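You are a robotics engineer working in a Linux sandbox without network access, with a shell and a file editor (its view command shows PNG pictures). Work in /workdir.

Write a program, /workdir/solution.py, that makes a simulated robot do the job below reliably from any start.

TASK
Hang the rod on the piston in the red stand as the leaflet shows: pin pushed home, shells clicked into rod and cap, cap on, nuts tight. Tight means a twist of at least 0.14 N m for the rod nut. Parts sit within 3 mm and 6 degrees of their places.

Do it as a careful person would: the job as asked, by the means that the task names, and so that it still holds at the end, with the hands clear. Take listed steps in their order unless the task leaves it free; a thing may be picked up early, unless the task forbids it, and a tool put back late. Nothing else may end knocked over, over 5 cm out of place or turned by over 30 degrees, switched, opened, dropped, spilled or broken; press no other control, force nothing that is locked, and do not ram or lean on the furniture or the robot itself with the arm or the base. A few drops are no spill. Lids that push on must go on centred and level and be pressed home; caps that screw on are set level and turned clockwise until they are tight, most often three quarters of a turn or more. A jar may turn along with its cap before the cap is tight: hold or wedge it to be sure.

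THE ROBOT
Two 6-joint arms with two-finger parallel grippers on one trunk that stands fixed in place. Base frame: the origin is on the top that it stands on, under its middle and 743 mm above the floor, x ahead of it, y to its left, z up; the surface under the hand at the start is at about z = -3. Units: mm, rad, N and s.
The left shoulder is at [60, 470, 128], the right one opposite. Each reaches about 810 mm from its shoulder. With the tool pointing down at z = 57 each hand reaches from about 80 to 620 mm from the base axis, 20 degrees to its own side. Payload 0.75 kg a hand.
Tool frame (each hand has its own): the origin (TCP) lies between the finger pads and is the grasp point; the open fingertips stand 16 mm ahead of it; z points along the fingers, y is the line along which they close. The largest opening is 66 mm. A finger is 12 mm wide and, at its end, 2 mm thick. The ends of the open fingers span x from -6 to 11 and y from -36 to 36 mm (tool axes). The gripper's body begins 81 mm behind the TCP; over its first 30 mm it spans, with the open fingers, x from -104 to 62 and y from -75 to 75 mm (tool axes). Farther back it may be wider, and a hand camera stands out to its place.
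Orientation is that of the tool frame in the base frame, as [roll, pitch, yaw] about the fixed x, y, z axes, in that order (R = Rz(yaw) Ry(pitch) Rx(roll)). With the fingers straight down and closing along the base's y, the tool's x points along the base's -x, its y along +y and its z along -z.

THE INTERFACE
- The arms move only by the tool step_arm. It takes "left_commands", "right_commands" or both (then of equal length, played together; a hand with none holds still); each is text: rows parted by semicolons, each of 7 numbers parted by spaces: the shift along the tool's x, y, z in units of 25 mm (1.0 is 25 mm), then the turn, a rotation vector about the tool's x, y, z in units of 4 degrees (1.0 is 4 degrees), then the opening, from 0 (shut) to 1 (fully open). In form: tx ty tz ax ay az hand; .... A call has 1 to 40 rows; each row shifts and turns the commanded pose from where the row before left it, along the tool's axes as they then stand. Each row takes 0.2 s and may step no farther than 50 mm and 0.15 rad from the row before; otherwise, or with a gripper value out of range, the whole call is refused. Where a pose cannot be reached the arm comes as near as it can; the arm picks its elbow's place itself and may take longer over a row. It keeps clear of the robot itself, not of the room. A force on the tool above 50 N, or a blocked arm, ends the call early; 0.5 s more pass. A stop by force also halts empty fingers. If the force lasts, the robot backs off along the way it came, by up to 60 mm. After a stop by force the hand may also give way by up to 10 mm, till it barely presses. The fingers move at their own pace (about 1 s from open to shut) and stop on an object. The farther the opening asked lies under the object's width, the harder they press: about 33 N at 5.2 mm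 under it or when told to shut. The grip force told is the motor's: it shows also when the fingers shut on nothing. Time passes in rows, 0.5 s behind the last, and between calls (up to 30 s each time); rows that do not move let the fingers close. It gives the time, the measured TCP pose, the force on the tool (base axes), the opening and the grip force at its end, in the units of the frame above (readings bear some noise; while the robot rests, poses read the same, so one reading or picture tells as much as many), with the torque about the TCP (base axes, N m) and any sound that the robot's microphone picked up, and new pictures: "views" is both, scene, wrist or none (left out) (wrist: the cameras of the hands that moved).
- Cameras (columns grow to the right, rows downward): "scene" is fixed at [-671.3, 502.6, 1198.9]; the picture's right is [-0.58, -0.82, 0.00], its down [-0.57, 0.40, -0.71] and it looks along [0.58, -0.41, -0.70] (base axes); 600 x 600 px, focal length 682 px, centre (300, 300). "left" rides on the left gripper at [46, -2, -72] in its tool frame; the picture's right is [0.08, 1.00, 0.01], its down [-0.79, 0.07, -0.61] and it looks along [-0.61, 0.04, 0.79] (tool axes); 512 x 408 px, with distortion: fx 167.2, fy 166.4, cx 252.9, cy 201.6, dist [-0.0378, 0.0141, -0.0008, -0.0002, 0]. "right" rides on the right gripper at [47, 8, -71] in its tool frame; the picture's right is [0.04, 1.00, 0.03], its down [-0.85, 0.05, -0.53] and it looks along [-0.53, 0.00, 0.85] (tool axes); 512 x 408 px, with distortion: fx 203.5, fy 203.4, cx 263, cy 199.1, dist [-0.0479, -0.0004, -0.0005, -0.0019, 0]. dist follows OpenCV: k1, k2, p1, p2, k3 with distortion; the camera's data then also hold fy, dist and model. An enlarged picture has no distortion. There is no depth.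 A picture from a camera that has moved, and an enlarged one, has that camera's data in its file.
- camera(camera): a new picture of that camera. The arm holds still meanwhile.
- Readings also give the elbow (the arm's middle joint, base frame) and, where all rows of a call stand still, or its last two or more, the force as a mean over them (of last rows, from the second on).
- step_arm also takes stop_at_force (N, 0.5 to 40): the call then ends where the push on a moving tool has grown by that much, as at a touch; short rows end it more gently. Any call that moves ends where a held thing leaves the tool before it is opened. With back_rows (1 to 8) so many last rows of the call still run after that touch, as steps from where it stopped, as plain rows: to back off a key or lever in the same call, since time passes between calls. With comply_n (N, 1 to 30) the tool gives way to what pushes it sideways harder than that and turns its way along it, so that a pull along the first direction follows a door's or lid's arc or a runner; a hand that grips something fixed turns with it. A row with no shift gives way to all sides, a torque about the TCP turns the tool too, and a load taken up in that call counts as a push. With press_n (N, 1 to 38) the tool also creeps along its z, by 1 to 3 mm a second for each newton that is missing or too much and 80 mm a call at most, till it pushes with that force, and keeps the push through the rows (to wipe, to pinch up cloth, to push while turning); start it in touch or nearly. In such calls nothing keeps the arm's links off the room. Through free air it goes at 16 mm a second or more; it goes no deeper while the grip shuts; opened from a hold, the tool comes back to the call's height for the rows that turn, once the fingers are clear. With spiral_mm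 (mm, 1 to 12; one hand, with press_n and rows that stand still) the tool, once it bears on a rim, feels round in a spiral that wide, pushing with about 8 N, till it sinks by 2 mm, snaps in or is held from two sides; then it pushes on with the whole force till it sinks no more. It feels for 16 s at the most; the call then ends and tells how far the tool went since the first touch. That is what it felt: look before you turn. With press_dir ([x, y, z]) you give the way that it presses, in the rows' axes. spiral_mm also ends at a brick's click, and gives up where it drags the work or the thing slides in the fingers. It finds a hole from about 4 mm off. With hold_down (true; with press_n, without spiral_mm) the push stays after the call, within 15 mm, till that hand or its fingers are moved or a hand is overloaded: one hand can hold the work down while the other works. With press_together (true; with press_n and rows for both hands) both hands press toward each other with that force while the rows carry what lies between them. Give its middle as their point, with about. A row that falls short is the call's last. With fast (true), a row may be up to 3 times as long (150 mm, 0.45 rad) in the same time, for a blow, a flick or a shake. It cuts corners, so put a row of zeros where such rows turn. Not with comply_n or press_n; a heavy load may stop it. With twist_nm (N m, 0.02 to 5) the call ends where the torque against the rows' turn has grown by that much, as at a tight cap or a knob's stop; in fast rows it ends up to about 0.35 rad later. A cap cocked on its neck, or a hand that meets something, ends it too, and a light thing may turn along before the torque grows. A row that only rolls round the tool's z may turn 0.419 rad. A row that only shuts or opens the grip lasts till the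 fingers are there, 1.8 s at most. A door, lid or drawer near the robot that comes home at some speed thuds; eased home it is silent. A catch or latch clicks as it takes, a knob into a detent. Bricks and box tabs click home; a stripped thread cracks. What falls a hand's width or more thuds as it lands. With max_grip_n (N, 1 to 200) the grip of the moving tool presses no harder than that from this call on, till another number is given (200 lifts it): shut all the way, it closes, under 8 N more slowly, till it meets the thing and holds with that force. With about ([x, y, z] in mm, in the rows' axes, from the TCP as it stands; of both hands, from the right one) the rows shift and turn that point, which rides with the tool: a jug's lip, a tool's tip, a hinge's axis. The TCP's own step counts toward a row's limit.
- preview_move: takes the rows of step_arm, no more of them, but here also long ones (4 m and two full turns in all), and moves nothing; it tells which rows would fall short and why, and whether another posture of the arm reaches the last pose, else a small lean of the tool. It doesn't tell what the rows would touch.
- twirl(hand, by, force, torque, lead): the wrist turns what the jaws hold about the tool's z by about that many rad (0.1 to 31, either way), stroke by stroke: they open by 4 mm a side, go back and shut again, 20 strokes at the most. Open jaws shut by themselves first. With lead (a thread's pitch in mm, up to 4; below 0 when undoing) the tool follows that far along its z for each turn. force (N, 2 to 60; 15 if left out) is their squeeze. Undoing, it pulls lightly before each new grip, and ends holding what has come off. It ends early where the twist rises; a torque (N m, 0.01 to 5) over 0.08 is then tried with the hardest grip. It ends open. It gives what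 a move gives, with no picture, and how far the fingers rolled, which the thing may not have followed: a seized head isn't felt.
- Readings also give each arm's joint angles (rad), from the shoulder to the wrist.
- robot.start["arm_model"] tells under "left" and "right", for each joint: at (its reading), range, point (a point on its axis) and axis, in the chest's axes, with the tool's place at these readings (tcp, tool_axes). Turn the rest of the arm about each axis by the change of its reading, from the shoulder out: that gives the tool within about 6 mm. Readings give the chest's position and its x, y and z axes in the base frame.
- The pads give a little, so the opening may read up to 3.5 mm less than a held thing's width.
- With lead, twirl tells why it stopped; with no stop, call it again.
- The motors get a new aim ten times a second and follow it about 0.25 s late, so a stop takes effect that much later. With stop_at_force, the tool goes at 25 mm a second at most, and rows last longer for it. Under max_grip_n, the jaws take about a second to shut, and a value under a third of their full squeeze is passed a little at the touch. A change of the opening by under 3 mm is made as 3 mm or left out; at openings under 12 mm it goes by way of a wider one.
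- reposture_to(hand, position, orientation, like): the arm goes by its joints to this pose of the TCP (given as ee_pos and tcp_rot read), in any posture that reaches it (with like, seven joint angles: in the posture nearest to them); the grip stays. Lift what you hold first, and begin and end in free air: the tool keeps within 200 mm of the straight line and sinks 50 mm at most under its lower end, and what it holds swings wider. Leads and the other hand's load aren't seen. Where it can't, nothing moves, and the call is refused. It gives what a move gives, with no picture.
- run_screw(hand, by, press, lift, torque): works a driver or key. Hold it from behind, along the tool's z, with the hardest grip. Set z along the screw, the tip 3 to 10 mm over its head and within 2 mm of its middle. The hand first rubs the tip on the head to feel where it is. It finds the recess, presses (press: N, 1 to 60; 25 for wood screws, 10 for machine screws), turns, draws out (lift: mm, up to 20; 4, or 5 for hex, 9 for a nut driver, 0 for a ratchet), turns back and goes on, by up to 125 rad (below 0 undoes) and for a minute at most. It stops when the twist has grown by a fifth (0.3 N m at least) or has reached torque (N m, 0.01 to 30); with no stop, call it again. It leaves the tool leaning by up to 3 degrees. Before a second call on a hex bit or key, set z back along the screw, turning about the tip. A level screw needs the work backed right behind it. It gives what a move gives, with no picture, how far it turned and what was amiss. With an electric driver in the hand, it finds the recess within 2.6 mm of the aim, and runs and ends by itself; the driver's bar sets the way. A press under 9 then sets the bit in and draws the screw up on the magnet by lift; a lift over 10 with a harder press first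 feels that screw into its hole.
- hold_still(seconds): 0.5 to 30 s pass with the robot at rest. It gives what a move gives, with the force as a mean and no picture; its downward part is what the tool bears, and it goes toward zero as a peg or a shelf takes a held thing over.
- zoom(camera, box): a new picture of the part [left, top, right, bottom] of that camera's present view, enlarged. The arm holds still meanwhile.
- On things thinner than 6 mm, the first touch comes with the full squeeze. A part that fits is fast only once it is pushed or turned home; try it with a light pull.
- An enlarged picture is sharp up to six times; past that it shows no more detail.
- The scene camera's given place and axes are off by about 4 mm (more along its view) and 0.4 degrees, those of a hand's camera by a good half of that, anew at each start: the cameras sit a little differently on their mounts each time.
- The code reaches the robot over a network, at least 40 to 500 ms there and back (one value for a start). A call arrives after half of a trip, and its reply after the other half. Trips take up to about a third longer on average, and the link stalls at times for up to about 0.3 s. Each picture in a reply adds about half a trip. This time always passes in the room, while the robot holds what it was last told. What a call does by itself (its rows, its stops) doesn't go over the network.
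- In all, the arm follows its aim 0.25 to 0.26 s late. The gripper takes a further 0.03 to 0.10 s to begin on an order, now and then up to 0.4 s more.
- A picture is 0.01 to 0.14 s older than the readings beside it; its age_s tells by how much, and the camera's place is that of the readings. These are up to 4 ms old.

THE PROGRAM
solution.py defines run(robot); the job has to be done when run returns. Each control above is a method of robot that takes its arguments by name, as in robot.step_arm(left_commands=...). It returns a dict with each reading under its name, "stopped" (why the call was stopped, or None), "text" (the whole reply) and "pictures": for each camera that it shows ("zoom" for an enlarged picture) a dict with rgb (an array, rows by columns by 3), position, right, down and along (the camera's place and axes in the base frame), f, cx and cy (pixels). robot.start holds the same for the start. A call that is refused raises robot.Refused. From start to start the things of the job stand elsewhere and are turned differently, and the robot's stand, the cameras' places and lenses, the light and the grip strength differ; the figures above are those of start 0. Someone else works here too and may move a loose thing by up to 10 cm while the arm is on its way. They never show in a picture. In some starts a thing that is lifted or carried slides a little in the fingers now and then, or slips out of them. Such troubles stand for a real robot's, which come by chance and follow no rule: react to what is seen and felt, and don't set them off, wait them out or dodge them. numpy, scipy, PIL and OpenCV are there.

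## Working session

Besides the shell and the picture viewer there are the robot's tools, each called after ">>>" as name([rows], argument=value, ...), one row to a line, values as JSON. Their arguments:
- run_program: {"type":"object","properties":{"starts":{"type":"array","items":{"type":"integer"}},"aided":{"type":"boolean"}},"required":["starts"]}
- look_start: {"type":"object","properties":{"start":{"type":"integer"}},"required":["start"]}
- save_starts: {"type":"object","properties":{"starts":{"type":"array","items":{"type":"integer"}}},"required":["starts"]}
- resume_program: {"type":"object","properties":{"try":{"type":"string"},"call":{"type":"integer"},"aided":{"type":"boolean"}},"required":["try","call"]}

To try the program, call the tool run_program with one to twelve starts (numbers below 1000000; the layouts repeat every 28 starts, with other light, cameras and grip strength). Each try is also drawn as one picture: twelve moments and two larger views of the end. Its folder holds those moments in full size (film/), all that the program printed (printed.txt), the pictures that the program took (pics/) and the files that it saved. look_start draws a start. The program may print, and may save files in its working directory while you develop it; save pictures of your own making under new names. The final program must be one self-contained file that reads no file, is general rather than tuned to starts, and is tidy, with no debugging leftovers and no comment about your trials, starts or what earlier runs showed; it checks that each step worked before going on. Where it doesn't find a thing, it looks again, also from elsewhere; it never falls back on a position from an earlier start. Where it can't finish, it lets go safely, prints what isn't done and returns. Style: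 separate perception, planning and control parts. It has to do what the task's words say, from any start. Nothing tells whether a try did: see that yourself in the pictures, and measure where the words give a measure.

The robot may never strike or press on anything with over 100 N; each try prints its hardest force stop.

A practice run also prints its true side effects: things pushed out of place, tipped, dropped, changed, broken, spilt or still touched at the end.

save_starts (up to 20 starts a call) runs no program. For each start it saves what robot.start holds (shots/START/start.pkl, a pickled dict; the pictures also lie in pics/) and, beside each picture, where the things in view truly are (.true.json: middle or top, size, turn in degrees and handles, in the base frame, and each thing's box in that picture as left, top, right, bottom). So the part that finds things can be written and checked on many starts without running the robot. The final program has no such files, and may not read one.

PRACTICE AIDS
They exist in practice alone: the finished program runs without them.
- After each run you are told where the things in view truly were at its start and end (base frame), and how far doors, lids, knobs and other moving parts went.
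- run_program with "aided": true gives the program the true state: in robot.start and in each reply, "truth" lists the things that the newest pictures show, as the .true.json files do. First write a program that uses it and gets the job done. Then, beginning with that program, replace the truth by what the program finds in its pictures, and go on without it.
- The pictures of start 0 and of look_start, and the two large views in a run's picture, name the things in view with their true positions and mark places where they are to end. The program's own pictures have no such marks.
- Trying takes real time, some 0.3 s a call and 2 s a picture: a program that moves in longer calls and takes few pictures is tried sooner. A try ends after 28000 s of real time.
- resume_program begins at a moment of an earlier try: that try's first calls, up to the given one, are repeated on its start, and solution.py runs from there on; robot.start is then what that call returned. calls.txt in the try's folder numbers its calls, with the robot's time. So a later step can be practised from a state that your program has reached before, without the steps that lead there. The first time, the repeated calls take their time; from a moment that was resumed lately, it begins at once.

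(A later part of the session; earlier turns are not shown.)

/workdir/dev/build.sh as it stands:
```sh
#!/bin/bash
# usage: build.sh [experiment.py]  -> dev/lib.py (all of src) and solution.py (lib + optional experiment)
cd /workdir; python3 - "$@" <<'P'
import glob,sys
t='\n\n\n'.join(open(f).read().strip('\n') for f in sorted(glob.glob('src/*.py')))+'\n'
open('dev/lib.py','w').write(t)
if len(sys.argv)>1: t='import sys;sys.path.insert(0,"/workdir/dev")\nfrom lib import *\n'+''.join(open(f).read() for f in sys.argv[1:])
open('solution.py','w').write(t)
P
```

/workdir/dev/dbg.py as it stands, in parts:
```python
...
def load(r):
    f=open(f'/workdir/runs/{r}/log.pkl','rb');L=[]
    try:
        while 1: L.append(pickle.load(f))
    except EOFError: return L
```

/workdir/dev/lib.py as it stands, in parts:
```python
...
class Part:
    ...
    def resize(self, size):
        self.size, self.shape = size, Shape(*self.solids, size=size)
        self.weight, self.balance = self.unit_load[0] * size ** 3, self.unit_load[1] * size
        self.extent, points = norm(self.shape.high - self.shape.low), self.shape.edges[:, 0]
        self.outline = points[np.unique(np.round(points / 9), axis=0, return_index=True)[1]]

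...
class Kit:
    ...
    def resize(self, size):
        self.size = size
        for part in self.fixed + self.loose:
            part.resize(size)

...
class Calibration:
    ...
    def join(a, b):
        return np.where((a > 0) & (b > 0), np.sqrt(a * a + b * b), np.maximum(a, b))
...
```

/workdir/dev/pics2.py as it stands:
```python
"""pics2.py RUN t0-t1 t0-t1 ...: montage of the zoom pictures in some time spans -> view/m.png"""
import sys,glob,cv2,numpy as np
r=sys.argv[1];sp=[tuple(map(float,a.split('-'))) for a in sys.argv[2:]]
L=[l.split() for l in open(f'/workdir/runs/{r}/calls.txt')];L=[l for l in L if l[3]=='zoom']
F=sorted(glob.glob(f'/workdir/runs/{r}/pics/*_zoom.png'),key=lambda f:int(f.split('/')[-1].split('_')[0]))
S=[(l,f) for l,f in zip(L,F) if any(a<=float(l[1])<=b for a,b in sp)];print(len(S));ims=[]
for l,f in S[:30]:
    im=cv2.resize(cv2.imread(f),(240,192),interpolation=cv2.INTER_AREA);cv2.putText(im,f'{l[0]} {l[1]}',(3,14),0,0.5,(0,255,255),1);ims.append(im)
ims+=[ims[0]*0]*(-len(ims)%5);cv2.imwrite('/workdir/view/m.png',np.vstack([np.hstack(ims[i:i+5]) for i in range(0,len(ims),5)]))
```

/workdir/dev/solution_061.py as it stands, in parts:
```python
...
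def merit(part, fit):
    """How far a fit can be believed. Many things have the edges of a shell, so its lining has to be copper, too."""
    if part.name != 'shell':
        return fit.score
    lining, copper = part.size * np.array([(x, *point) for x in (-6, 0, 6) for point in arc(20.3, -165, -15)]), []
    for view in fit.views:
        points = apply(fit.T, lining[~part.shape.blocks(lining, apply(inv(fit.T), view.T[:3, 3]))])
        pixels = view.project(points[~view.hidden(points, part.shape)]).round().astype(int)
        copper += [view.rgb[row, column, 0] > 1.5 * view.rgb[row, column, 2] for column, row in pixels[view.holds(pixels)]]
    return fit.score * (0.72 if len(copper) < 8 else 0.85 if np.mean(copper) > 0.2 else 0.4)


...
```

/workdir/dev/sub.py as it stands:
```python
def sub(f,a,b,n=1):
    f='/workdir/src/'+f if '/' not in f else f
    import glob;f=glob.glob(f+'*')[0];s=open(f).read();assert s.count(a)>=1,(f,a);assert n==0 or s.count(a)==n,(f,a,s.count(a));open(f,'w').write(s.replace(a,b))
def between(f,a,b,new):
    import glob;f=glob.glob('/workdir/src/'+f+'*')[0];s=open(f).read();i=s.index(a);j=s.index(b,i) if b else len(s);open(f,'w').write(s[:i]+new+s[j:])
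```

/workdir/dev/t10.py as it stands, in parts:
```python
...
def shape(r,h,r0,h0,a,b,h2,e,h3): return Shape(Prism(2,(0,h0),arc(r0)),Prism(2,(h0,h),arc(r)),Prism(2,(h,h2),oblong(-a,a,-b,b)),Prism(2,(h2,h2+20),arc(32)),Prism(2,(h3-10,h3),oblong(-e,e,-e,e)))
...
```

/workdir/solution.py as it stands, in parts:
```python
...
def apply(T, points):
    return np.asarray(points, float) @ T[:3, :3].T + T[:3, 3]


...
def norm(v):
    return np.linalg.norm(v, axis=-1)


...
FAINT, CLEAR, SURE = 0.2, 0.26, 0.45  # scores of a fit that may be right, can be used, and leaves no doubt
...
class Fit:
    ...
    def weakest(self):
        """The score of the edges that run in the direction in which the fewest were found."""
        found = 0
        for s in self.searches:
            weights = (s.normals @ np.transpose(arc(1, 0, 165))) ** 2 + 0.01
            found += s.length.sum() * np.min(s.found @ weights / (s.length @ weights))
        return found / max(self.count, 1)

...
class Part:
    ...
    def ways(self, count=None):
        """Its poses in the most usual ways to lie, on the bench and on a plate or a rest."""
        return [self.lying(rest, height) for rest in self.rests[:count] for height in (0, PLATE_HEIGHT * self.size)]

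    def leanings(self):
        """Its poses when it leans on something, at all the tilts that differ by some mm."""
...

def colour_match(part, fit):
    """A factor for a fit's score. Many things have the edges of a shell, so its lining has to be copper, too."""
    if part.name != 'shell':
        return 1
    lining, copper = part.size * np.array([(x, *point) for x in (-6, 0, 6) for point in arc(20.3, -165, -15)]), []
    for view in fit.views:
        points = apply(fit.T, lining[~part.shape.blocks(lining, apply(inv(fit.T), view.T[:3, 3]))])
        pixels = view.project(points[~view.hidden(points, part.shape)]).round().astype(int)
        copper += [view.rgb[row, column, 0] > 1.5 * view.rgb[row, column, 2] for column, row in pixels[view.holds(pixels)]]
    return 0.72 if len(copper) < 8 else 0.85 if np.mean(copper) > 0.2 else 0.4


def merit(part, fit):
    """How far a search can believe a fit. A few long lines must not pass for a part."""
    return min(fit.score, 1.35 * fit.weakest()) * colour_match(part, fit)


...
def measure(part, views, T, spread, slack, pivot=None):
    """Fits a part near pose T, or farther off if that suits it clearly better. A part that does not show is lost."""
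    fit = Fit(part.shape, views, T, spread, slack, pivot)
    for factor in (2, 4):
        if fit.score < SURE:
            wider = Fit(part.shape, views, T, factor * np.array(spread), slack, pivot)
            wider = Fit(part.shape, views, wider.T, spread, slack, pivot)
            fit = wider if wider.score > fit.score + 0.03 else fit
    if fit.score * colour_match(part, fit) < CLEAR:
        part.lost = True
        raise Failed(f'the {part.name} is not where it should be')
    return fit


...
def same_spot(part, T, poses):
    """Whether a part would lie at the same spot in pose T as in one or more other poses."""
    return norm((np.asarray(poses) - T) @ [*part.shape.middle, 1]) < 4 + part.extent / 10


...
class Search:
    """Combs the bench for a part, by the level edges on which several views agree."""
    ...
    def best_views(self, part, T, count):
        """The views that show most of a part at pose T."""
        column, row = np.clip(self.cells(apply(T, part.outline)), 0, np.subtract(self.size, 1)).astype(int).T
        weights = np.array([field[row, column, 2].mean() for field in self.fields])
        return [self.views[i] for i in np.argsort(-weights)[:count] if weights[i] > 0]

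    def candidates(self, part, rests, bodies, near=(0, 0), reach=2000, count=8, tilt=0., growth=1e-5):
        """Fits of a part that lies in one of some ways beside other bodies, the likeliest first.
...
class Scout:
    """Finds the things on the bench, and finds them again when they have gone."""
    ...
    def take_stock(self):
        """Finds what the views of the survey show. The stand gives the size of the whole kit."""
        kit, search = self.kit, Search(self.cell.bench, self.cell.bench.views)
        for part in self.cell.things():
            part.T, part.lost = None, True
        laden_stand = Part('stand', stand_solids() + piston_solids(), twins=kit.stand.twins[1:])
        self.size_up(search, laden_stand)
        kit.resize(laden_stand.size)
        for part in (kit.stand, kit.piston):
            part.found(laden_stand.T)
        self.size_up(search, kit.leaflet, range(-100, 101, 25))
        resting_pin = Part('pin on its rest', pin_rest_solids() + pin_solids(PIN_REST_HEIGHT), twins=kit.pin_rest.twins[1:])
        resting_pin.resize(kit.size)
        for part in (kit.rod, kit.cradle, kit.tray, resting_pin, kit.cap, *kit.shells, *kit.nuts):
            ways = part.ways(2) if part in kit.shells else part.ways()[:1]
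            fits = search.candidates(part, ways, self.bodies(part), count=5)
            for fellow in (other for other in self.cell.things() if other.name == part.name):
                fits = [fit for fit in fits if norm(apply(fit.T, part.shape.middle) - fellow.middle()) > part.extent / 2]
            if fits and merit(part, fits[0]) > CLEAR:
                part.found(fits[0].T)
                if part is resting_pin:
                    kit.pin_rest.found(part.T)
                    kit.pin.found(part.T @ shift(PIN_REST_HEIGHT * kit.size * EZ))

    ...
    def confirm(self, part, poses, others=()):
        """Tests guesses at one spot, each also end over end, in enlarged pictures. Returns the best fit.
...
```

```bash
cd /workdir; cat src/35_nuts.py; cat src/24_planner.py
```

```text
class NutRunner:
    """Runs the nuts down their studs with the fingers and tightens them."""

    STEP = 0.06  # rad by which a nut is turned between two readings of the twist
    FELT, TIGHT, ENOUGH = 0.12, 0.23, 0.29  # N m as read, of which some 0.06 are the wrist's own friction

    def __init__(self, hands):
        self.hands, self.cell, self.kit = hands, hands.cell, hands.cell.kit

    def look(self, arm, nut):
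        """Measures the rod, and a nut on it. Returns the nut's pose as this hand sees it."""
        rod = self.kit.rod
        views = self.cell.pictures(apply(nut.T, corners((-35, -35, -55), (35, 35, 25))), arm)
        ground = measure(rod, views, rod.T, (0.5, 0.5, 0.2, 0.02, 0.02, 0.06), 1., (0, 0, 0))
        rod.found(ground.T)
        stud = self.kit.stud(np.sign(nut.seat[1, 3]), nut.seat[2, 3] / self.kit.size)
        guess = rod.T @ stud @ turn(2, np.arctan2(nut.seat[1, 0], nut.seat[0, 0]))
        fit = measure(nut, ground.views, guess, (1, 1, 1, 0.01, 0.01, 0.3), 0.15)
        nut.found(fit.T, rod)
        return fit.seen_by(0)

    def height(self, nut):
        """How far a nut stands above the cap."""
        return nut.seat[2, 3] - (ROD_LENGTH + LUG_HEIGHT) * self.kit.size

    def circle(self, arm, T):
        """Joint readings, a step apart, that turn a gripped nut from pose T on, as far as the hand can still leave it."""
        space, hold = self.cell.space(arm, [self.kit.rod, self.kit.cap]), inv(T) @ arm.pose()
        path, bend = [arm.q], np.sign(arm.q[4])
        while len(path) * self.STEP < 5.6:
            q = arm.cal.reading(screwed(T, len(path) * self.STEP) @ hold, bend, 0.12 if path[3:] else 0.03)
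            if q is None or norm(q - path[-1]) > 0.3 or space.clearance(q) < 0:
                break
            path.append(q)
        while path and arm.cal.reading(backed(arm.cal.tool(path[-1]), Planner.LIFT + 4), bend, 0.11) is None:
            path.pop()
        return path[1:]

    def turn(self, arm, path, rest):
        """Follows a path, bearing lightly on the nut. Returns the twist against the hand at its end."""
        arm.bear(path, 4, TIP, rest)
        return -np.dot(self.cell.link.readings[arm.hand + '_wrist_torque'], arm.kin.fk(arm.q)[:3, 2])

    def stroke(self, arm, nut, T, height):
        """Turns a nut that is gripped at pose T, so high above the cap, and lets it go.

        Returns the greatest twist and the angle through which it was turned.
        """
        rod, width = self.kit.rod, arm.width
        T = frame(rod.T[:3, 2], T[:3, 1], T[:3, 3])
        arm.carry(None)
        nut.found(T, rod)
        hold, path = inv(arm.pose()) @ T, self.circle(arm, T)
        free = (height - 1) / PITCH * 2 * np.pi / self.STEP
        done, felt, peak = 0, 0., 0.
        while done < len(path) and peak < self.ENOUGH and (arm.width < width + 0.6 or peak < self.FELT):
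            ahead = 1 if felt > self.FELT else int(np.clip(free - done, 4, 24))
            felt = self.turn(arm, path[done:done + ahead][::-2][::-1], 4 if ahead == 1 else 0)
            done, peak = done + ahead, max(peak, felt)
            require(arm.width > width - 3, 'the nut has left the fingers')
        nut.found(arm.pose() @ hold, rod)
        self.hands.let_go(arm, Planner.LIFT)
        return peak, min(done, len(path)) * self.STEP

    def tighten(self, nut, play):
        """Turns a nut, stroke by stroke, until it bears on the cap and resists within so many rad of a new grip."""
        cell, arms = self.cell, self.cell.arms
        for _ in range(48):
            cell.things()
            plan = self.hands.planner.stroke(arms, nut, [self.kit.rod, self.kit.cap])
            require(plan, 'no hand can turn the nut')
            _, arm, grasp, path, q = plan[0]
            arm.set_fingers(grasp.width + 2 * grasp.spare)
            cell.travel(arm, q, 15)
            if len(arms) > 1:
                arms = [arm]
                cell.take_bearings(arm)
                cell.face(cell.other(arm), [nut, self.kit.rod], nut.middle(), avoid=[T @ grasp.T for T in path[::2]])
            nut.found(path[0], self.kit.rod)
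            T = self.look(arm, nut)
            if arm.cal.reading(T @ grasp.T, np.sign(q[4])) is None:
                T = T @ turn(2, -np.pi / 3)
            peak, angle = self.stroke(arm, nut, self.hands.close_on(arm, nut, T, grasp), self.height(nut))
            if peak > self.TIGHT and angle < play:
                self.look(arm, nut)
                return require(self.height(nut) < 1.5, 'the nut jams above the cap')
        raise Failed('the nut does not come tight')
Goal = namedtuple('Goal', 'path bases')  # the poses that a part passes on its way in, and what it may touch
Move = namedtuple('Move', 'cost arm grasp path q')  # path: the part's poses; q: the joints where the move begins


def cheapest(moves, count=1):
    return sorted((move for move in moves if move.q is not None), key=lambda move: move.cost)[:count]


def total(moves):
    return sum(move.cost for move in moves) if moves else np.inf


def from_above(T, height, bases=()):
    return Goal([raised(T, height), raised(T, height / 2), T], list(bases))


class Planner:
    """Chooses hands and grasps. A plan is a list of moves; it is empty when there is no way."""

    STANDOFF = 60  # mm from which a hand comes straight at a part
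    LIFT = 18  # mm by which the fingers leave a nut between two strokes
    FAIR = 14  # the cost of a plan that needs no alternative

    def __init__(self, cell):
        self.cell = cell
        self.random = np.random.default_rng(2)

    @staticmethod
    def lowest(tool, grasp):
        """The height of the fingers' lowest point."""
        return placed(tool, finger_balls(grasp.width))[:, 2].min()

    def takes(self, arm, part, grasps):
        """The ways to pick a part up, best first. A part that is in a hand already stays as it is."""
        if self.cell.holder(part):
            return [Move(0., arm, grasp, [], arm.q) for grasp in grasps
                    if arm.held is part and np.allclose(grasp.T, arm.grasp.T)]
        space, moves = self.cell.space(arm, [part], alone=True), []
        floor = apply(part.T, part.shape.edges[:, 0])[:, 2].min()
        for grasp in grasps:
            T = part.T @ grasp.T
            if T[2, 2] < -0.5 and self.lowest(T, grasp) > floor - 1:
                poses = [backed(T, self.STANDOFF), backed(T, 15), T, raised(T, self.STANDOFF)]
                cost, q = space.gripping(grasp.width + 2 * grasp.spare, weight=part.weight).rate(poses)
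                moves.append(Move(cost + grasp.cost + 3 * abs(T[2, 1]), arm, grasp, [part.T], q))
        return cheapest(moves, None)

    def puts(self, arm, part, grasps, goal):
        """For each grasp the best way to bring a part to its goal, best first."""
        space, moves = self.cell.space(arm, goal.bases, alone=True, without=part), []
        for grasp in grasps:
            loaded = space.gripping(grasp.width + grasp.spare, apply(inv(grasp.T), part.outline), part.weight)
            options = []
            for path in (np.array(goal.path) @ twin for twin in part.twins):
                tools = list(path @ grasp.T)
                if tools[-1][2, 2] < 0 and self.lowest(tools[-1], grasp) > self.cell.bench.z - 1:
                    cost, q = loaded.rate(tools + [backed(tools[-1], 25)])
                    options.append(Move(cost + grasp.cost, arm, grasp, path, q))
            moves += [best._replace(grasp=grasp._replace(T=twin @ grasp.T), path=best.path @ inv(twin))
                      for best in cheapest(options) for twin in part.twins]
        return cheapest(moves, None)

    def put_cost(self, part, goal):
        """How hard it is for the better hand to fit a part, however it came by it."""
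        return min(total(self.puts(arm, part, fitting_grasps(part), goal)[:1]) for arm in self.cell.arms)

    def poke(self, poses, way, width, touching):
        """The best way for either hand to press with its fingertips in one of some (cost, tool pose)."""
        moves = []
        for arm in self.cell.arms:
            space = self.cell.space(arm, touching, alone=True).gripping(width)
            for extra, T in poses:
                path = [shift(way) @ T, T]
                cost, q = space.rate([backed(path[0], 15), *path])
                moves.append(Move(cost + extra + 0.002 * gap(arm.pose(), T)[0], arm, None, path, q))
        return cheapest(moves)

    def stroke(self, arms, nut, touching):
        """The grip from which one of some hands can turn a nut farthest."""
        moves = []
        for arm, grasp in itertools.product(arms, fitting_grasps(nut)):
            space = self.cell.space(arm, touching, alone=True).gripping(grasp.width)
            path = [nut.T @ turn(2, -angle * DEG) for angle in range(0, 720, 15)]
            costs, joints = zip(*[space.rate([backed(T @ grasp.T, self.LIFT), T @ grasp.T]) for T in path[:24]] * 2)
            for first in (i for i in range(0, 24, 4) if joints[i] is not None):
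                end = first + 1
                while end <= first + 20 and costs[end] < self.FAIR and norm(joints[end] - joints[end - 1]) < 0.8:
                    end += 1
                cost = np.mean(costs[first:end]) + costs[first] + 60 / (end - first - 0.9)
                moves.append(Move(cost + grasp.cost, arm, grasp, path[first:end], joints[first]))
        return cheapest(moves)

    def swivel(self, piston, angle):
        """The grip from which a hand can turn the piston farthest toward an angle; a half turn may go either way."""
        moves, width = [], 6 * piston.size + 2 * SPARE
        ways = [way for way in (angle, angle - np.sign(angle) * 2 * np.pi) if abs(way) < 3.4]
        for arm in self.cell.arms:
            space = self.cell.space(arm, [piston], alone=True).gripping(width)
            for grasp, way in itertools.product(all_round(piston, skirt_grasps(piston, width)), ways):
                path = [piston.T @ turn(2, a) for a in np.linspace(0, way, int(abs(way) / 0.1) + 2)]
                tools = [backed(piston.T @ grasp.T, distance) for distance in (self.STANDOFF, 20, 0)]
                for count, T in enumerate(path[1:], 1):
                    cost, q = space.rate(tools + [T @ grasp.T, backed(T @ grasp.T, self.STANDOFF)])
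                    if q is None:
                        break
                    moves.append(Move(cost + 12 / count, arm, grasp, path[:count + 1], q))
        return cheapest(moves)

    def delivery(self, part, goal, grasps=None):
        """The best way to bring a part to its goal, with one hand if that is good enough."""
        grasps = grasps or fitting_grasps(part)
        plan = self.direct(part, grasps, goal)
        if total(plan) < self.FAIR or part.name in ('shell', 'nut'):
            return plan
        return min(plan, self.passed(part, grasps, goal), key=total)

    def direct(self, part, grasps, goal):
        """The best (take, put) for one hand alone."""
        plans = []
        for arm in self.cell.arms:
            puts = self.puts(arm, part, grasps, goal)
            plans += [[take, put] for take in self.takes(arm, part, [put.grasp for put in puts])
                      for put in puts if put.grasp is take.grasp]
        return min(plans, key=total, default=[])

    def passed(self, part, grasps, goal):
        """The best (take, give, receive, put) with a pass from hand to hand."""
        pairs = []
        for giver, taker in itertools.permutations(self.cell.arms):
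            takes = self.takes(giver, part, [giver.grasp] if giver.held else all_round(part, lifting_grasps(part)))[:12]
            puts = self.puts(taker, part, grasps, goal) if takes else []
            for take, put in itertools.product(takes, puts[::len(puts) // 100 * 2 + 1]):
                room = self.room_between(take, put)
                if room > 4:
                    pairs.append((take.cost + put.cost + 6 * np.exp(-room / 5), take, put))
        pairs.sort(key=lambda pair: pair[0])
        meetings = ((take, self.meeting(part, take, put), put) for _, take, put in pairs[:40])
        return min(itertools.islice(([take, *meeting, put] for take, meeting, put in meetings if meeting), 8),
                   key=total, default=[])

    def room_between(self, *moves):
        """Clearance between two hands on one part."""
        return ball_clearance(*[placed(m.grasp.T, np.vstack([hand_balls(m.arm.cal.seat()),
                                                             finger_balls(m.grasp.width + SPARE)])) for m in moves])

    def meeting(self, part, give, receive):
        """Where two hands with their grasps on a part can best meet, low over the bare bench: (give, receive)."""
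        spaces = [self.cell.space(m.arm, alone=True, without=part).gripping(
            m.grasp.width + 2 * SPARE, apply(inv(m.grasp.T), part.outline), part.weight) for m in (give, receive)]
        directions = [m.grasp.T[:3, 2] for m in (give, receive)]
        places = self.random.uniform((120, -200, 110), (450, 200, 330), (300, 3))
        options = []
        for place, room in zip(places, self.cell.room(places, part)):
            wanted = [unit(unit(place - m.arm.kin.shoulder) - 0.8 * EZ + 0.5 * self.random.standard_normal(3))
                      for m in (give, receive)]
            spin = self.random.standard_normal(3)
            T = pose(Rotation.align_vectors([*wanted, spin], [*directions, EX], [1, 1, 0.05])[0].as_matrix(), place)
            T = T @ shift(-part.shape.middle)
            options.append((sum(s.least_strain(T @ m.grasp.T) for s, m in zip(spaces, (give, receive)))
                            + place[2] / 200 + np.interp(room, [0, 60], [1, 0]), T))
        for cost, T in sorted(options, key=lambda option: option[0])[:40]:
            rated = [s.rate([backed(T @ m.grasp.T, d) for d in order])
                     for s, m, order in zip(spaces, (give, receive), ((0, self.STANDOFF), (self.STANDOFF, 0)))]
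            if all(q is not None and s.clearance(q) > 25 for s, (_, q) in zip(spaces, rated)):
                links = [s.body(q)[1] for s, (_, q) in zip(spaces, rated)]
                if ball_clearance(*links) > 60:
                    return [m._replace(cost=cost / 2, path=[T], q=q) for m, (_, q) in zip((give, receive), rated)]
        return []

    def best_take(self, part, grasps):
        return cheapest(sum((self.takes(arm, part, all_round(part, grasps)) for arm in self.cell.arms), []))

    def drag(self, nut):
        """The best way to draw a nut out of a corner; there is none unless that makes it easier to pick up."""
        def take_cost(T):
            with self.cell.supposing(nut, T):
                return total(self.best_take(nut, lifting_grasps(nut)))

        moves, blocks, cost = [], np.array(self.cell.blocks([nut])), take_cost(nut.T)
        for way in (60 * rot(2, angle * DEG)[:, 0] for angle in range(0, 360, 15) if cost > self.FAIR / 2):
            track = np.array([(*(nut.middle() + share * way), 9) for share in (0.25, 0.5, 0.75, 1)])
            if block_distances(blocks, track).min() > 3:
                onward = take_cost(shift(way) @ nut.T)
                moves += self.poke([(onward, shift(way) @ nut.T @ hook) for hook in hooks(nut)], -way, 0, [nut])
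        return cheapest(move for move in moves if move.cost < cost)

    def righting(self, part):
        """The best way to pick a part up so that it can be put on its usual side."""
        return self.best_take(part, [grasp for grasp in lifting_grasps(part) if (part.rests[0] @ grasp.T)[2, 2] < -0.5])

    def spots(self, part):
        """Places all over the bench, and how far it is free round them for a part."""
        places = self.random.uniform((60, -380, 0), (480, 380, 0), (400, 3)) + self.cell.bench.z * EZ
        return places, self.cell.room(places, part)

    def landing(self, arm):
        """The best way for a hand to come straight down on a wide bare spot, from where its part hangs free."""
        part, moves = arm.held, []
        space = self.cell.space(arm, [], alone=True).gripping(MAX_WIDTH)
        for place, room in zip(*self.spots(part)):
            T = frame(-EZ, arm.pose()[:3, 1], place + 3 * EZ) @ shift(-TIP)
            cost, q = space.rate([raised(T, share * (part.extent + 30)) for share in (1, 0.5, 0)])
            moves.append(Move(cost + 20 * max(1 - room / (part.extent + 30), 0), arm, arm.grasp, [T], q))
        return cheapest(moves)

    def detour(self, part, cost_onward):
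        """The best way to put a part down on the bare bench, so that the job can go on from there.

        A part that cannot be put on its usual side at once is put on the next one. Returns (cost, plan).
        """
        places, room = self.spots(part)
        places = places[room > part.extent / 2 + 15][:40]
        places = sorted(places, key=lambda place: abs(place[1]) + 0.3 * norm(place - part.middle()))
        for rest in part.rests[:2]:
            poses = [pose(rot(2, self.random.uniform(-np.pi, np.pi)), place) @ part.lying(rest) for place in places]
            plans = (self.delivery(part, from_above(T, 40), fitting_grasps(part) + lifting_grasps(part)) for T in poses)
            options = []
            for plan in itertools.islice(filter(None, plans), 12):
                with self.cell.supposing(part, plan[-1].path[-1]):
                    onward = cost_onward() if rest is part.rests[0] else self.FAIR + total(self.righting(part))
                options.append((max(total(plan), onward) + 0.1 * min(total(plan), onward), plan))
                if sum(cost < self.FAIR for cost, _ in options) == 3:
                    break
            if options:
                return min(options, key=lambda option: option[0])
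        return np.inf, []
```

```bash
cd /workdir/dev; cat > /tmp/p.py <<'P'
from sub import *
sub('13',"""def colour_match(part, fit):
    \"\"\"A factor for a fit's score. Many things have the edges of a shell, so its lining has to be copper, too.\"\"\"
    if part.name != 'shell':
        return 1
""","""def resemblance(part, fit):
    \"\"\"How well a fit suits a part. Many things have the edges of a shell, so its lining has to be copper, too.\"\"\"
    if part.name != 'shell':
        return fit.score
""")
sub('13',"""    return 0.72 if len(copper) < 8 else 0.85 if np.mean(copper) > 0.2 else 0.4
""","""    return fit.score * (0.72 if len(copper) < 8 else 0.85 if np.mean(copper) > 0.2 else 0.4)
""")
sub('13',"    return min(fit.score, 1.35 * fit.weakest()) * colour_match(part, fit)","    return resemblance(part, fit) * min(1, 1.35 * fit.weakest() / (fit.score + 1e-6))")
sub('13',"    if fit.score * colour_match(part, fit) < CLEAR:","    if resemblance(part, fit) < CLEAR:")
sub('33',"            if fits and merit(part, fits[0]) > CLEAR:","            if fits and resemblance(part, fits[0]) > (FAINT if part is resting_pin else CLEAR):")
P
PYTHONPATH=.:$PYTHONPATH python3 /tmp/p.py; cd ..; dev/build.sh; python3 dev/lint.py | tail -3; grep -n "merit(\|resemblance(\|colour_match" solution.py; cd dev; cat > /tmp/t.py <<'P'
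from t31 import *
# confirm() offline on stored drop data
for f in sorted(glob.glob('/workdir/runs/056_start*/drop*.pkl'))[:37:4]:
    bench,views,zoom,bodies,part,place,t=pickle.load(open(f,'rb'));s=Search(bench,views)
    class C:
        kit=None
        def pictures(s,p): return zoom
        def look_at(s,*a): return False
    sc=Scout(C());fits=s.candidates(part,part.ways()+part.leanings(),bodies,place,150,50,0.08)
    fits=[x for x in fits if x.score>FAINT and x.count>part.shape.crease.sum()/2]
    if not fits: print('none');continue
    T=fits[0].T;x=sc.confirm(part,[U.T for U in fits if same_spot(part,T,U.T)],s.best_views(part,T,3))
    print(f[-13:],part.name,'%.2f %.2f'%(resemblance(part,x),merit(part,x)),len(x.views),'%.0f'%norm(apply(x.T,part.shape.middle)-t['centre']),flush=True)
P
time PYTHONPATH=.:$PYTHONPATH python3 /tmp/t.py
```

```text
once []
attrs {'equations', 'jac', '_replace', 'bases', 'Refused', 'neighbors', 'simplices'}
long []
777:def resemblance(part, fit):
789:def merit(part, fit):
791:    return resemblance(part, fit) * min(1, 1.35 * fit.weakest() / (fit.score + 1e-6))
812:    if resemblance(part, fit) < CLEAR:
992:            rated.append((likeness + merit(part, fit) - 0.3 * buried(part.shape, fit.T, bodies), fit))
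2300:            if fits and resemblance(part, fits[0]) > (FAINT if part is resting_pin else CLEAR):
2346:            return max(fits, key=lambda fit: merit(part, fit))
2353:        if len(clear(best)) < (2 if merit(part, best) > CLEAR else 1) and self.cell.look_at([part], part.middle()):
2372:                if not any(merit(part, fit) > SURE for fit in tested):
2388:            best, guesses = max(fits, key=lambda fit: merit(part, fit), default=None), []
2389:            if best and merit(part, best) > (CLEAR + SURE) / 2:
224/drop0.pkl shell 0.52 0.52 4 6
224/drop4.pkl rod 0.51 0.51 2 5
226/drop3.pkl cap 0.16 0.05 5 177
227/drop3.pkl cap 0.47 0.47 2 7
228/drop2.pkl shell 0.20 0.09 5 155
232/drop1.pkl pin 0.48 0.48 4 2
236/drop0.pkl shell 0.61 0.61 2 1
none
241/drop4.pkl rod 0.56 0.56 2 3
245/drop4.pkl rod 0.49 0.49 3 2
real	3m21.110s
user	4m29.610s
sys	0m0.911s
```

```bash
cd /workdir; cp solution.py dev/solution_062.py; head -2 solution.py; pgrep -af "python3" | head -3
```

```text
"""Hangs a connecting rod on a piston: rod, pin, shells, cap and nuts.
```

>>> run_program(starts=[273,283,284,285,287,288,289,290,291,292,293])

```text
start 273: the program ran to its end; ended at 2230 s after 1161 calls; force stops 0; side effects: none; picture: runs/062_start273/film.png
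truly, at the start (base frame, mm): studded rod middle [29.0, 153.0, 2.0], turned -160.0 degrees; wrist pin middle [97.0, 254.0, 13.0], turned -85.0 degrees; rod cap middle [234.0, -127.0, 7.0], turned -156.0 degrees; bearing shell middle [92.0, -167.0, 1.0], turned -147.0 degrees; bearing shell middle [189.0, -329.0, 3.0], turned 158.0 degrees; rod nut middle [202.0, -443.0, -2.0], turned -146.0 degrees; rod nut middle [405.0, -236.0, -2.0], turned 54.0 degrees; leaflet middle [423.0, 158.0, 120.0], turned -79.0 degrees; lead chart middle [708.0, 285.0, 120.0], turned 95.0 degrees; bare piston middle [133.0, -64.0, 29.0], turned -175.0 degrees
truly, at the end (base frame, mm): studded rod middle [132.0, -64.0, 99.0], turned 5.0 degrees; wrist pin middle [133.0, -64.0, 31.0], turned -85.0 degrees; rod cap middle [132.0, -65.0, 163.0], turned 5.0 degrees; bearing shell middle [132.0, -65.0, 159.0], turned -175.0 degrees; bearing shell middle [132.0, -65.0, 138.0], turned -174.0 degrees; rod nut middle [135.0, -93.0, 176.0], turned 25.0 degrees; rod nut middle [130.0, -37.0, 177.0], turned -98.0 degrees; leaflet middle [423.0, 158.0, 120.0], turned -79.0 degrees
Trouble: the right arm stopped: stopped in row 25 (right hand): the held thing left the tool; the commanded pose is now the measured one.

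start 283: the program ran to its end; ended at 1640 s after 978 calls; force stops 0; side effects: none; picture: runs/062_start283/film.png
truly, at the start (base frame, mm): studded rod middle [194.0, 216.0, 3.0], turned 156.0 degrees; wrist pin middle [200.0, 351.0, 14.0], turned -96.0 degrees; rod cap middle [306.0, 60.0, 8.0], turned -49.0 degrees; bearing shell middle [130.0, -106.0, 3.0], turned -64.0 degrees; bearing shell middle [64.0, -335.0, 3.0], turned -61.0 degrees; rod nut middle [249.0, -233.0, -2.0], turned 5.0 degrees; rod nut middle [199.0, -255.0, -2.0], turned -21.0 degrees; bare piston middle [178.0, 32.0, 31.0], turned 174.0 degrees; leaflet middle [513.0, 347.0, 117.0], turned -90.0 degrees
truly, at the end (base frame, mm): studded rod middle [179.0, 32.0, 107.0], turned -5.0 degrees; wrist pin middle [178.0, 32.0, 34.0], turned -95.0 degrees; rod cap middle [179.0, 33.0, 177.0], turned -5.0 degrees; bearing shell middle [179.0, 33.0, 173.0], turned 175.0 degrees; bearing shell middle [179.0, 32.0, 149.0], turned 175.0 degrees; rod nut middle [182.0, 63.0, 191.0], turned -87.0 degrees; rod nut middle [176.0, 2.0, 191.0], turned -147.0 degrees; leaflet middle [513.0, 347.0, 117.0], turned -90.0 degrees
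Trouble: the right arm stopped: out of reach.

start 284: the program ran to its end; ended at 2338 s after 1106 calls; force stops 0; side effects: none; picture: runs/062_start284/film.png
truly, at the start (base frame, mm): studded rod middle [174.0, 174.0, 10.0], turned 167.0 degrees; wrist pin middle [183.0, 308.0, 21.0], turned -92.0 degrees; rod cap middle [302.0, 42.0, 15.0], turned -147.0 degrees; bearing shell middle [179.0, -243.0, 11.0], turned 28.0 degrees; bearing shell middle [172.0, -330.0, 11.0], turned -123.0 degrees; rod nut middle [346.0, -216.0, 5.0], turned 68.0 degrees; rod nut middle [244.0, -318.0, 5.0], turned 40.0 degrees; bare piston middle [181.0, -12.0, 38.0], turned 178.0 degrees; leaflet middle [495.0, 219.0, 133.0], turned -91.0 degrees
truly, at the end (base frame, mm): studded rod middle [180.0, -12.0, 112.0], turned 179.0 degrees; wrist pin middle [179.0, -11.0, 41.0], turned -91.0 degrees; rod cap middle [180.0, -12.0, 179.0], turned -2.0 degrees; bearing shell middle [180.0, -12.0, 153.0], turned -1.0 degrees; bearing shell middle [180.0, -12.0, 175.0], turned -2.0 degrees; rod nut middle [180.0, 18.0, 194.0], turned -66.0 degrees; rod nut middle [179.0, -42.0, 193.0], turned -126.0 degrees; leaflet middle [495.0, 219.0, 133.0], turned -91.0 degrees
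Trouble: the shell is not where it should be.
Trouble: the left arm stopped: stopped in row 8 (left hand): the held thing left the tool; the commanded pose is now the measured one.

start 285: the program ran to its end; ended at 1984 s after 983 calls; force stops 0; side effects: none; picture: runs/062_start285/film.png
truly, at the start (base frame, mm): studded rod middle [188.0, 222.0, 9.0], turned -164.0 degrees; wrist pin middle [122.0, 315.0, 20.0], turned -85.0 degrees; rod cap middle [375.0, -149.0, 13.0], turned 12.0 degrees; bearing shell middle [252.0, -16.0, 9.0], turned -133.0 degrees; bearing shell middle [56.0, -325.0, 9.0], turned 49.0 degrees; rod nut middle [359.0, 21.0, 4.0], turned 158.0 degrees; rod nut middle [314.0, -363.0, 4.0], turned -45.0 degrees; leaflet middle [455.0, 350.0, 136.0], turned -88.0 degrees; lead chart middle [732.0, 351.0, 126.0], turned 95.0 degrees; bare piston middle [161.0, -3.0, 37.0], turned -175.0 degrees
truly, at the end (base frame, mm): studded rod middle [160.0, -3.0, 110.0], turned -174.0 degrees; wrist pin middle [160.0, -3.0, 39.0], turned 96.0 degrees; rod cap middle [160.0, -4.0, 178.0], turned 6.0 degrees; bearing shell middle [160.0, -4.0, 174.0], turned 6.0 degrees; bearing shell middle [160.0, -3.0, 151.0], turned -175.0 degrees; rod nut middle [157.0, 26.0, 192.0], turned -160.0 degrees; rod nut middle [163.0, -33.0, 192.0], turned 84.0 degrees; leaflet middle [455.0, 350.0, 136.0], turned -88.0 degrees

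start 287: the program ran to its end; ended at 2384 s after 1277 calls; force stops 0; side effects: none; picture: runs/062_start287/film.png
truly, at the start (base frame, mm): studded rod middle [72.0, 173.0, 1.0], turned -174.0 degrees; wrist pin middle [175.0, 338.0, 12.0], turned -94.0 degrees; rod cap middle [312.0, -67.0, 6.0], turned 0.0 degrees; bearing shell middle [197.0, 80.0, 14.0], turned 41.0 degrees; bearing shell middle [58.0, -196.0, 0.0], turned 66.0 degrees; rod nut middle [157.0, -122.0, -4.0], turned -64.0 degrees; rod nut middle [266.0, -92.0, -4.0], turned -162.0 degrees; bare piston middle [161.0, 18.0, 30.0], turned 176.0 degrees; leaflet middle [411.0, 305.0, 114.0], turned -88.0 degrees
truly, at the end (base frame, mm): studded rod middle [161.0, 18.0, 106.0], turned -4.0 degrees; wrist pin middle [161.0, 18.0, 32.0], turned 86.0 degrees; rod cap middle [161.0, 19.0, 175.0], turned 176.0 degrees; bearing shell middle [161.0, 19.0, 171.0], turned 176.0 degrees; bearing shell middle [161.0, 18.0, 148.0], turned 176.0 degrees; rod nut middle [164.0, 50.0, 190.0], turned -110.0 degrees; leaflet middle [411.0, 305.0, 114.0], turned -88.0 degrees
Trouble: the pin does not go home.
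Trouble: the left arm stopped: stopped in row 9 (left hand): the held thing left the tool; the commanded pose is now the measured one.
Trouble: the right arm stopped: stopped in row 7 (right hand): the held thing left the tool; the commanded pose is now the measured one.

start 288: the program ran to its end; ended at 1847 s after 1180 calls; force stops 0; side effects: none; picture: runs/062_start288/film.png
truly, at the start (base frame, mm): studded rod middle [190.0, 206.0, 9.0], turned -158.0 degrees; wrist pin middle [183.0, 337.0, 20.0], turned -93.0 degrees; rod cap middle [381.0, -97.0, 14.0], turned 54.0 degrees; bearing shell middle [293.0, -31.0, 9.0], turned 142.0 degrees; bearing shell middle [325.0, -209.0, 9.0], turned -150.0 degrees; rod nut middle [278.0, 62.0, 4.0], turned 160.0 degrees; rod nut middle [350.0, -361.0, 4.0], turned 126.0 degrees; bare piston middle [176.0, 16.0, 37.0], turned 177.0 degrees; leaflet middle [513.0, 197.0, 133.0], turned -85.0 degrees
truly, at the end (base frame, mm): studded rod middle [177.0, 17.0, 111.0], turned 178.0 degrees; wrist pin middle [177.0, 16.0, 40.0], turned -92.0 degrees; rod cap middle [177.0, 17.0, 179.0], turned 178.0 degrees; bearing shell middle [177.0, 17.0, 152.0], turned 177.0 degrees; bearing shell middle [177.0, 17.0, 175.0], turned 178.0 degrees; rod nut middle [178.0, 47.0, 193.0], turned 133.0 degrees; rod nut middle [176.0, -13.0, 194.0], turned 132.0 degrees; leaflet middle [513.0, 197.0, 133.0], turned -85.0 degrees
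Trouble: the right arm stopped: stopped in row 5 (right hand): the held thing left the tool; the commanded pose is now the measured one.

start 289: the program ran to its end; ended at 6762 s after 2562 calls; force stops 0; side effects: none; picture: runs/062_start289/film.png
truly, at the start (base frame, mm): studded rod middle [119.0, 185.0, 8.0], turned -176.0 degrees; wrist pin middle [148.0, 306.0, 19.0], turned -93.0 degrees; rod cap middle [277.0, 133.0, 12.0], turned -156.0 degrees; bearing shell middle [113.0, 88.0, 8.0], turned -170.0 degrees; bearing shell middle [223.0, -85.0, 6.0], turned 10.0 degrees; rod nut middle [274.0, -172.0, 3.0], turned -53.0 degrees; rod nut middle [40.0, -234.0, 3.0], turned 138.0 degrees; leaflet middle [486.0, 165.0, 119.0], turned -86.0 degrees; bare piston middle [140.0, -14.0, 37.0], turned 177.0 degrees
truly, at the end (base frame, mm): studded rod middle [138.0, -15.0, 115.0], turned 178.0 degrees; rod cap middle [410.0, 140.0, 7.0], turned 153.0 degrees; bearing shell middle [413.0, 137.0, 7.0], turned 48.0 degrees; bearing shell middle [138.0, -16.0, 158.0], turned -2.0 degrees; rod nut middle [274.0, -172.0, 3.0], turned -53.0 degrees; rod nut middle [40.0, -234.0, 3.0], turned 138.0 degrees
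Trouble: the left arm stopped: stopped in row 9 (left hand): the held thing left the tool; the commanded pose is now the measured one.
Trouble: the cap was not found.
Trouble: the cap was not found.
Trouble: the cap was not found.
Trouble: the cap was not found.
Trouble: the cap was not found.
Trouble: no hand can bring the cap to its place.
Trouble: the cap was not found.
Trouble: no hand can bring the cap to its place.
Gave up, as a step keeps failing. Not done: cap on, first nut on, second nut on, first nut run down, second nut run down, first nut tight, second nut tight, rod set straight, pin checked.

start 290: the program ran to its end; ended at 1985 s after 1060 calls; force stops 0; side effects: none; picture: runs/062_start290/film.png
truly, at the start (base frame, mm): studded rod middle [47.0, 214.0, 6.0], turned -172.0 degrees; wrist pin middle [115.0, 341.0, 17.0], turned -84.0 degrees; rod cap middle [399.0, -263.0, 10.0], turned 169.0 degrees; bearing shell middle [296.0, -94.0, 6.0], turned 97.0 degrees; bearing shell middle [305.0, -28.0, 6.0], turned 140.0 degrees; rod nut middle [262.0, -267.0, 1.0], turned 164.0 degrees; rod nut middle [188.0, -123.0, 1.0], turned -65.0 degrees; leaflet middle [358.0, 322.0, 133.0], turned -100.0 degrees; bare piston middle [158.0, 24.0, 33.0], turned -174.0 degrees
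truly, at the end (base frame, mm): studded rod middle [157.0, 23.0, 106.0], turned -173.0 degrees; wrist pin middle [158.0, 24.0, 36.0], turned 97.0 degrees; rod cap middle [157.0, 24.0, 172.0], turned 6.0 degrees; bearing shell middle [157.0, 24.0, 168.0], turned 6.0 degrees; bearing shell middle [157.0, 23.0, 145.0], turned -172.0 degrees; rod nut middle [154.0, 53.0, 186.0], turned 123.0 degrees; rod nut middle [161.0, -6.0, 186.0], turned 124.0 degrees; leaflet middle [358.0, 322.0, 133.0], turned -100.0 degrees
Trouble: the shell is not where it should be.
Trouble: the right arm stopped: stopped in row 12 (right hand): the held thing left the tool; the commanded pose is now the measured one.

start 291: the program ran to its end; ended at 1822 s after 1080 calls; force stops 0; side effects: none; picture: runs/062_start291/film.png
truly, at the start (base frame, mm): studded rod middle [240.0, 90.0, 1.0], turned 163.0 degrees; wrist pin middle [165.0, 239.0, 12.0], turned -96.0 degrees; rod cap middle [297.0, -228.0, 5.0], turned 110.0 degrees; bearing shell middle [212.0, -510.0, 1.0], turned 133.0 degrees; bearing shell middle [113.0, -222.0, 1.0], turned 103.0 degrees; rod nut middle [289.0, -69.0, -4.0], turned 47.0 degrees; rod nut middle [54.0, -172.0, -4.0], turned 138.0 degrees; leaflet middle [471.0, 225.0, 118.0], turned -98.0 degrees; cross screwdriver middle [350.0, 863.0, 5.0], turned 84.0 degrees; scrap tray middle [490.0, 859.0, 8.0], turned -96.0 degrees
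truly, at the end (base frame, mm): studded rod middle [143.0, -80.0, 100.0], turned 175.0 degrees; wrist pin middle [143.0, -81.0, 31.0], turned -95.0 degrees; rod cap middle [143.0, -79.0, 166.0], turned -5.0 degrees; bearing shell middle [143.0, -79.0, 163.0], turned -5.0 degrees; bearing shell middle [143.0, -80.0, 140.0], turned 174.0 degrees; rod nut middle [141.0, -109.0, 181.0], turned -85.0 degrees; rod nut middle [146.0, -50.0, 180.0], turned -146.0 degrees; leaflet middle [471.0, 225.0, 118.0], turned -98.0 degrees
Trouble: the shell is not where it should be.

start 292: the program ran to its end; ended at 2027 s after 1208 calls; force stops 0; side effects: none; picture: runs/062_start292/film.png
truly, at the start (base frame, mm): studded rod middle [108.0, 177.0, 7.0], turned 161.0 degrees; wrist pin middle [179.0, 332.0, 19.0], turned -92.0 degrees; rod cap middle [336.0, -87.0, 12.0], turned 36.0 degrees; bearing shell middle [188.0, -305.0, 8.0], turned -2.0 degrees; bearing shell middle [202.0, -424.0, 8.0], turned -110.0 degrees; rod nut middle [47.0, -100.0, 2.0], turned -5.0 degrees; bare piston middle [176.0, 11.0, 37.0], turned 178.0 degrees; leaflet middle [377.0, 218.0, 121.0], turned -81.0 degrees
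truly, at the end (base frame, mm): studded rod middle [175.0, 11.0, 115.0], turned -2.0 degrees; wrist pin middle [176.0, 12.0, 39.0], turned 88.0 degrees; rod cap middle [175.0, 11.0, 187.0], turned 178.0 degrees; bearing shell middle [175.0, 11.0, 159.0], turned -2.0 degrees; bearing shell middle [175.0, 11.0, 183.0], turned -2.0 degrees; rod nut middle [174.0, -22.0, 202.0], turned -31.0 degrees; rod nut middle [176.0, 42.0, 203.0], turned -136.0 degrees; leaflet middle [377.0, 218.0, 121.0], turned -81.0 degrees
Trouble: the nut does not go onto its stud.

start 293: the program ran to its end; ended at 1848 s after 1088 calls; force stops 0; side effects: none; picture: runs/062_start293/film.png
truly, at the start (base frame, mm): studded rod middle [248.0, 216.0, 8.0], turned 173.0 degrees; wrist pin middle [138.0, 355.0, 20.0], turned -84.0 degrees; rod cap middle [305.0, 59.0, 13.0], turned 9.0 degrees; bearing shell middle [243.0, -19.0, 21.0], turned -38.0 degrees; bearing shell middle [210.0, -350.0, 9.0], turned -120.0 degrees; rod nut middle [366.0, -87.0, 3.0], turned 56.0 degrees; rod nut middle [370.0, 35.0, 3.0], turned 21.0 degrees; bare piston middle [180.0, 38.0, 37.0], turned -174.0 degrees; leaflet middle [452.0, 405.0, 139.0], turned -85.0 degrees
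truly, at the end (base frame, mm): studded rod middle [179.0, 38.0, 115.0], turned 7.0 degrees; wrist pin middle [180.0, 38.0, 40.0], turned 97.0 degrees; rod cap middle [179.0, 38.0, 186.0], turned -174.0 degrees; bearing shell middle [179.0, 38.0, 158.0], turned 6.0 degrees; bearing shell middle [179.0, 38.0, 181.0], turned 6.0 degrees; rod nut middle [183.0, 7.0, 201.0], turned -45.0 degrees; rod nut middle [176.0, 70.0, 200.0], turned -161.0 degrees; leaflet middle [452.0, 405.0, 139.0], turned -85.0 degrees
Trouble: the left arm stopped: out of reach.
```

```bash
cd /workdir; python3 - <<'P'
import cv2,numpy as np,glob
a=cv2.imread('runs/062_start289/film.png')[600:];b=cv2.imread(sorted(glob.glob('runs/062_start287/film/*'))[-1]);print(b.shape)
F=sorted(glob.glob(f'/workdir/runs/062_start287/pics/*_zoom.png'),key=lambda f:int(f.split('/')[-1].split('_')[0]))
row=np.hstack([cv2.resize(cv2.imread(f),(213,170),interpolation=cv2.INTER_AREA) for f in F[-9:-3]])
cv2.imwrite('view/m.png',np.vstack([a[:,:1278],row]))
P
cat > dev/where.py <<'P'
"""where.py RUN t0 t1: places at which the scene camera's zooms look"""
import glob,json,sys,numpy as np,cv2
r=sys.argv[1]
L=[l.split() for l in open(f'/workdir/runs/{r}/calls.txt')];L=[l for l in L if l[3]=='zoom']
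F=sorted(glob.glob(f'/workdir/runs/{r}/pics/*_zoom.png'),key=lambda f:int(f.split('/')[-1].split('_')[0]))
last=None;o=[]
for l,f in zip(L,F):
    if not float(sys.argv[2])<float(l[1])<float(sys.argv[3]): continue
    j=json.load(open(f[:-4]+'.json'));p,a,rt,dn=(np.array(j[k]) for k in('position','along','right','down'))
    if p[2]>560:
        d=a+rt*(300-j['cx'])/j['f']+dn*(300-j['cy'])/j['f'];x=p+d*(-5-p[2])/d[2];k=(int(x[0]//10*10),int(x[1]//10*10))
        if k!=last: o.append('%d:%d,%d'%(float(l[1]),*k))
        last=k
print(' '.join(o))
P
python3 dev/where.py 062_start289 1000 3000
```

```text
(400, 640, 3)
1019:250,110 1095:110,90 1121:290,150 1173:270,140 1200:280,70 1240:210,90 1247:210,10 1248:280,140 1249:380,170 1258:250,-20 1308:180,110 1309:200,100 1325:260,190 1383:450,-10 1428:420,130 1429:630,0 1450:640,10 1451:400,130 1457:460,200 1514:50,-30 1593:50,190 1643:140,300 1645:150,330 1646:160,330 1656:200,-210 1698:150,-100 1707:260,410 1750:180,590 1763:330,-130 1812:460,410 1831:590,420 1832:500,600 1834:600,470 1842:110,-180 1885:200,-70 1886:80,-250 1887:80,-60 1898:50,410 1932:140,360 1933:220,590 1934:50,620 1946:130,-290 1991:160,-230 2030:280,-280 2032:290,-270 2040:130,-280 2061:70,-320 2062:60,-280 2063:90,-290 2074:280,70 2126:210,90 2128:200,50 2129:280,140 2130:380,170 2136:250,-20 2192:210,90 2194:420,150 2203:260,190 2247:140,90 2256:370,90 2263:170,310 2273:450,-10 2301:420,150 2309:600,-20 2310:580,-30 2311:600,-20 2320:460,200 2358:370,100 2373:50,-30 2433:-60,20 2435:210,-30 2436:220,-130 2445:50,190 2493:70,380 2495:90,380 2496:-80,350 2497:140,310 2506:200,-210 2547:150,-100 2548:170,-70 2556:260,410 2592:290,630 2609:330,-130 2650:390,-190 2652:400,-180 2657:460,410 2703:110,-180 2747:110,-60 2748:170,-90 2749:80,-50 2751:90,-310 2761:50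,410 2809:150,630 2810:10,600 2811:100,630 2820:130,-290 2872:160,-230 2911:230,-320 2920:130,-280 2932:60,-350 2933:10,-310 2934:40,-300 2935:70,-330 2949:280,70
```

View /workdir/view/m.png

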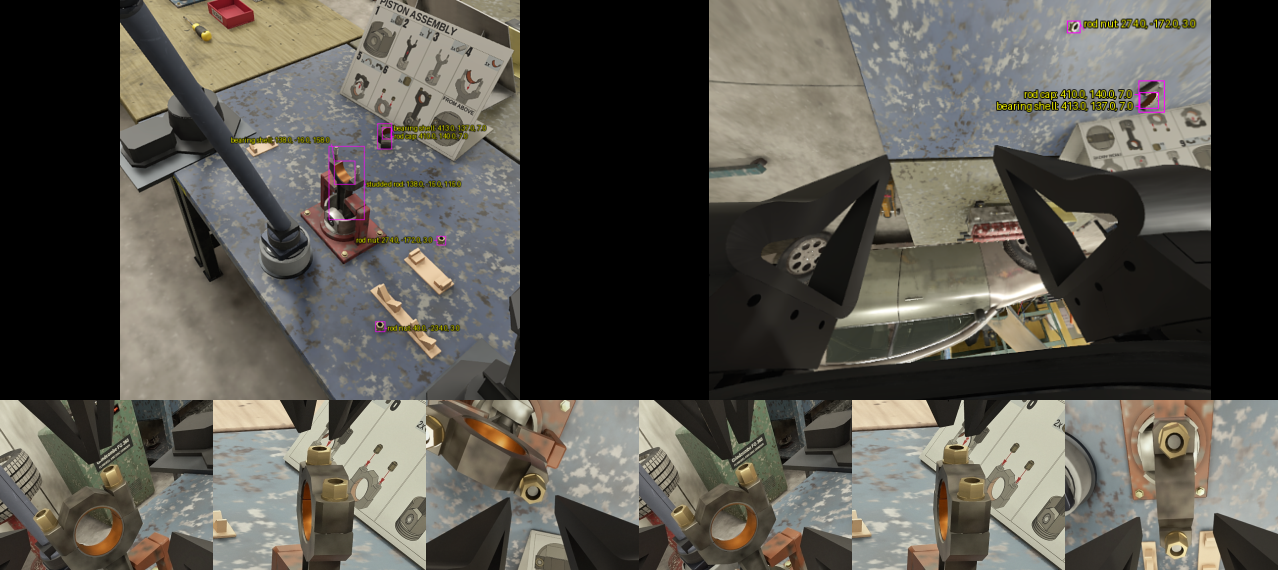

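```bash
cd /workdir; python3 dev/pics2.py 062_start289 1199-1201 1426-1428.9 1450.5-1452 2193-2195 2299-2302; python3 dev/where.py 062_start289 3000 7000 | tr ' ' '\n' | grep -E ":(3[89]0|4[0-3]0),1[2-6]0" | tr '\n' ' '; tail -3 runs/062_start289/calls.txt; grep -n "def leaflet_solids" -A14 src/13_parts.py
```

```text
11
3142:410,150 3201:380,120 4854:380,120 4857:410,150 4917:380,120 6727:420,150 2560 6759.6 s step_arm
2561 6760.9 s step_arm
2562 6762.2 s step_arm
75:def leaflet_solids():
76-    """The leaning sheet and its foot, from the middle of their common edge; the reader looks along +x."""
77-    return [Hull([(x + d, y, z) for x, z in ((0, 0), (147, 260)) for d in (0, 2) for y in (-206, 206)]),
78-            box_solid((0, -206, 0), (189, 206, 1))]
79-
80-
81-def tray_solids():
82-    return [box_solid((-19.9, -48.2, 0), (19.9, 48.2, 2.7))] + both_sides(lambda s: [
83-        box_solid((-11.6, 24.2 * s, 2.7), (11.6, 38 * s, 13.1)), box_solid((-11.6, 38.8 * s, 2.7), (11.6, 45.6 * s, 18.8))])
84-
85-
86-def cradle_solids():
87-    return [box_solid((-12, -80, 0), (12, 80, 2.7))] + both_sides(lambda s: [
88-        Prism(0, (-6, 6), np.add(mirrored([(24.7, 2.7), (24.7, 27), (21.7, 27), (0, 5.1)]), (42.4 * s, 0)))])
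89-
```

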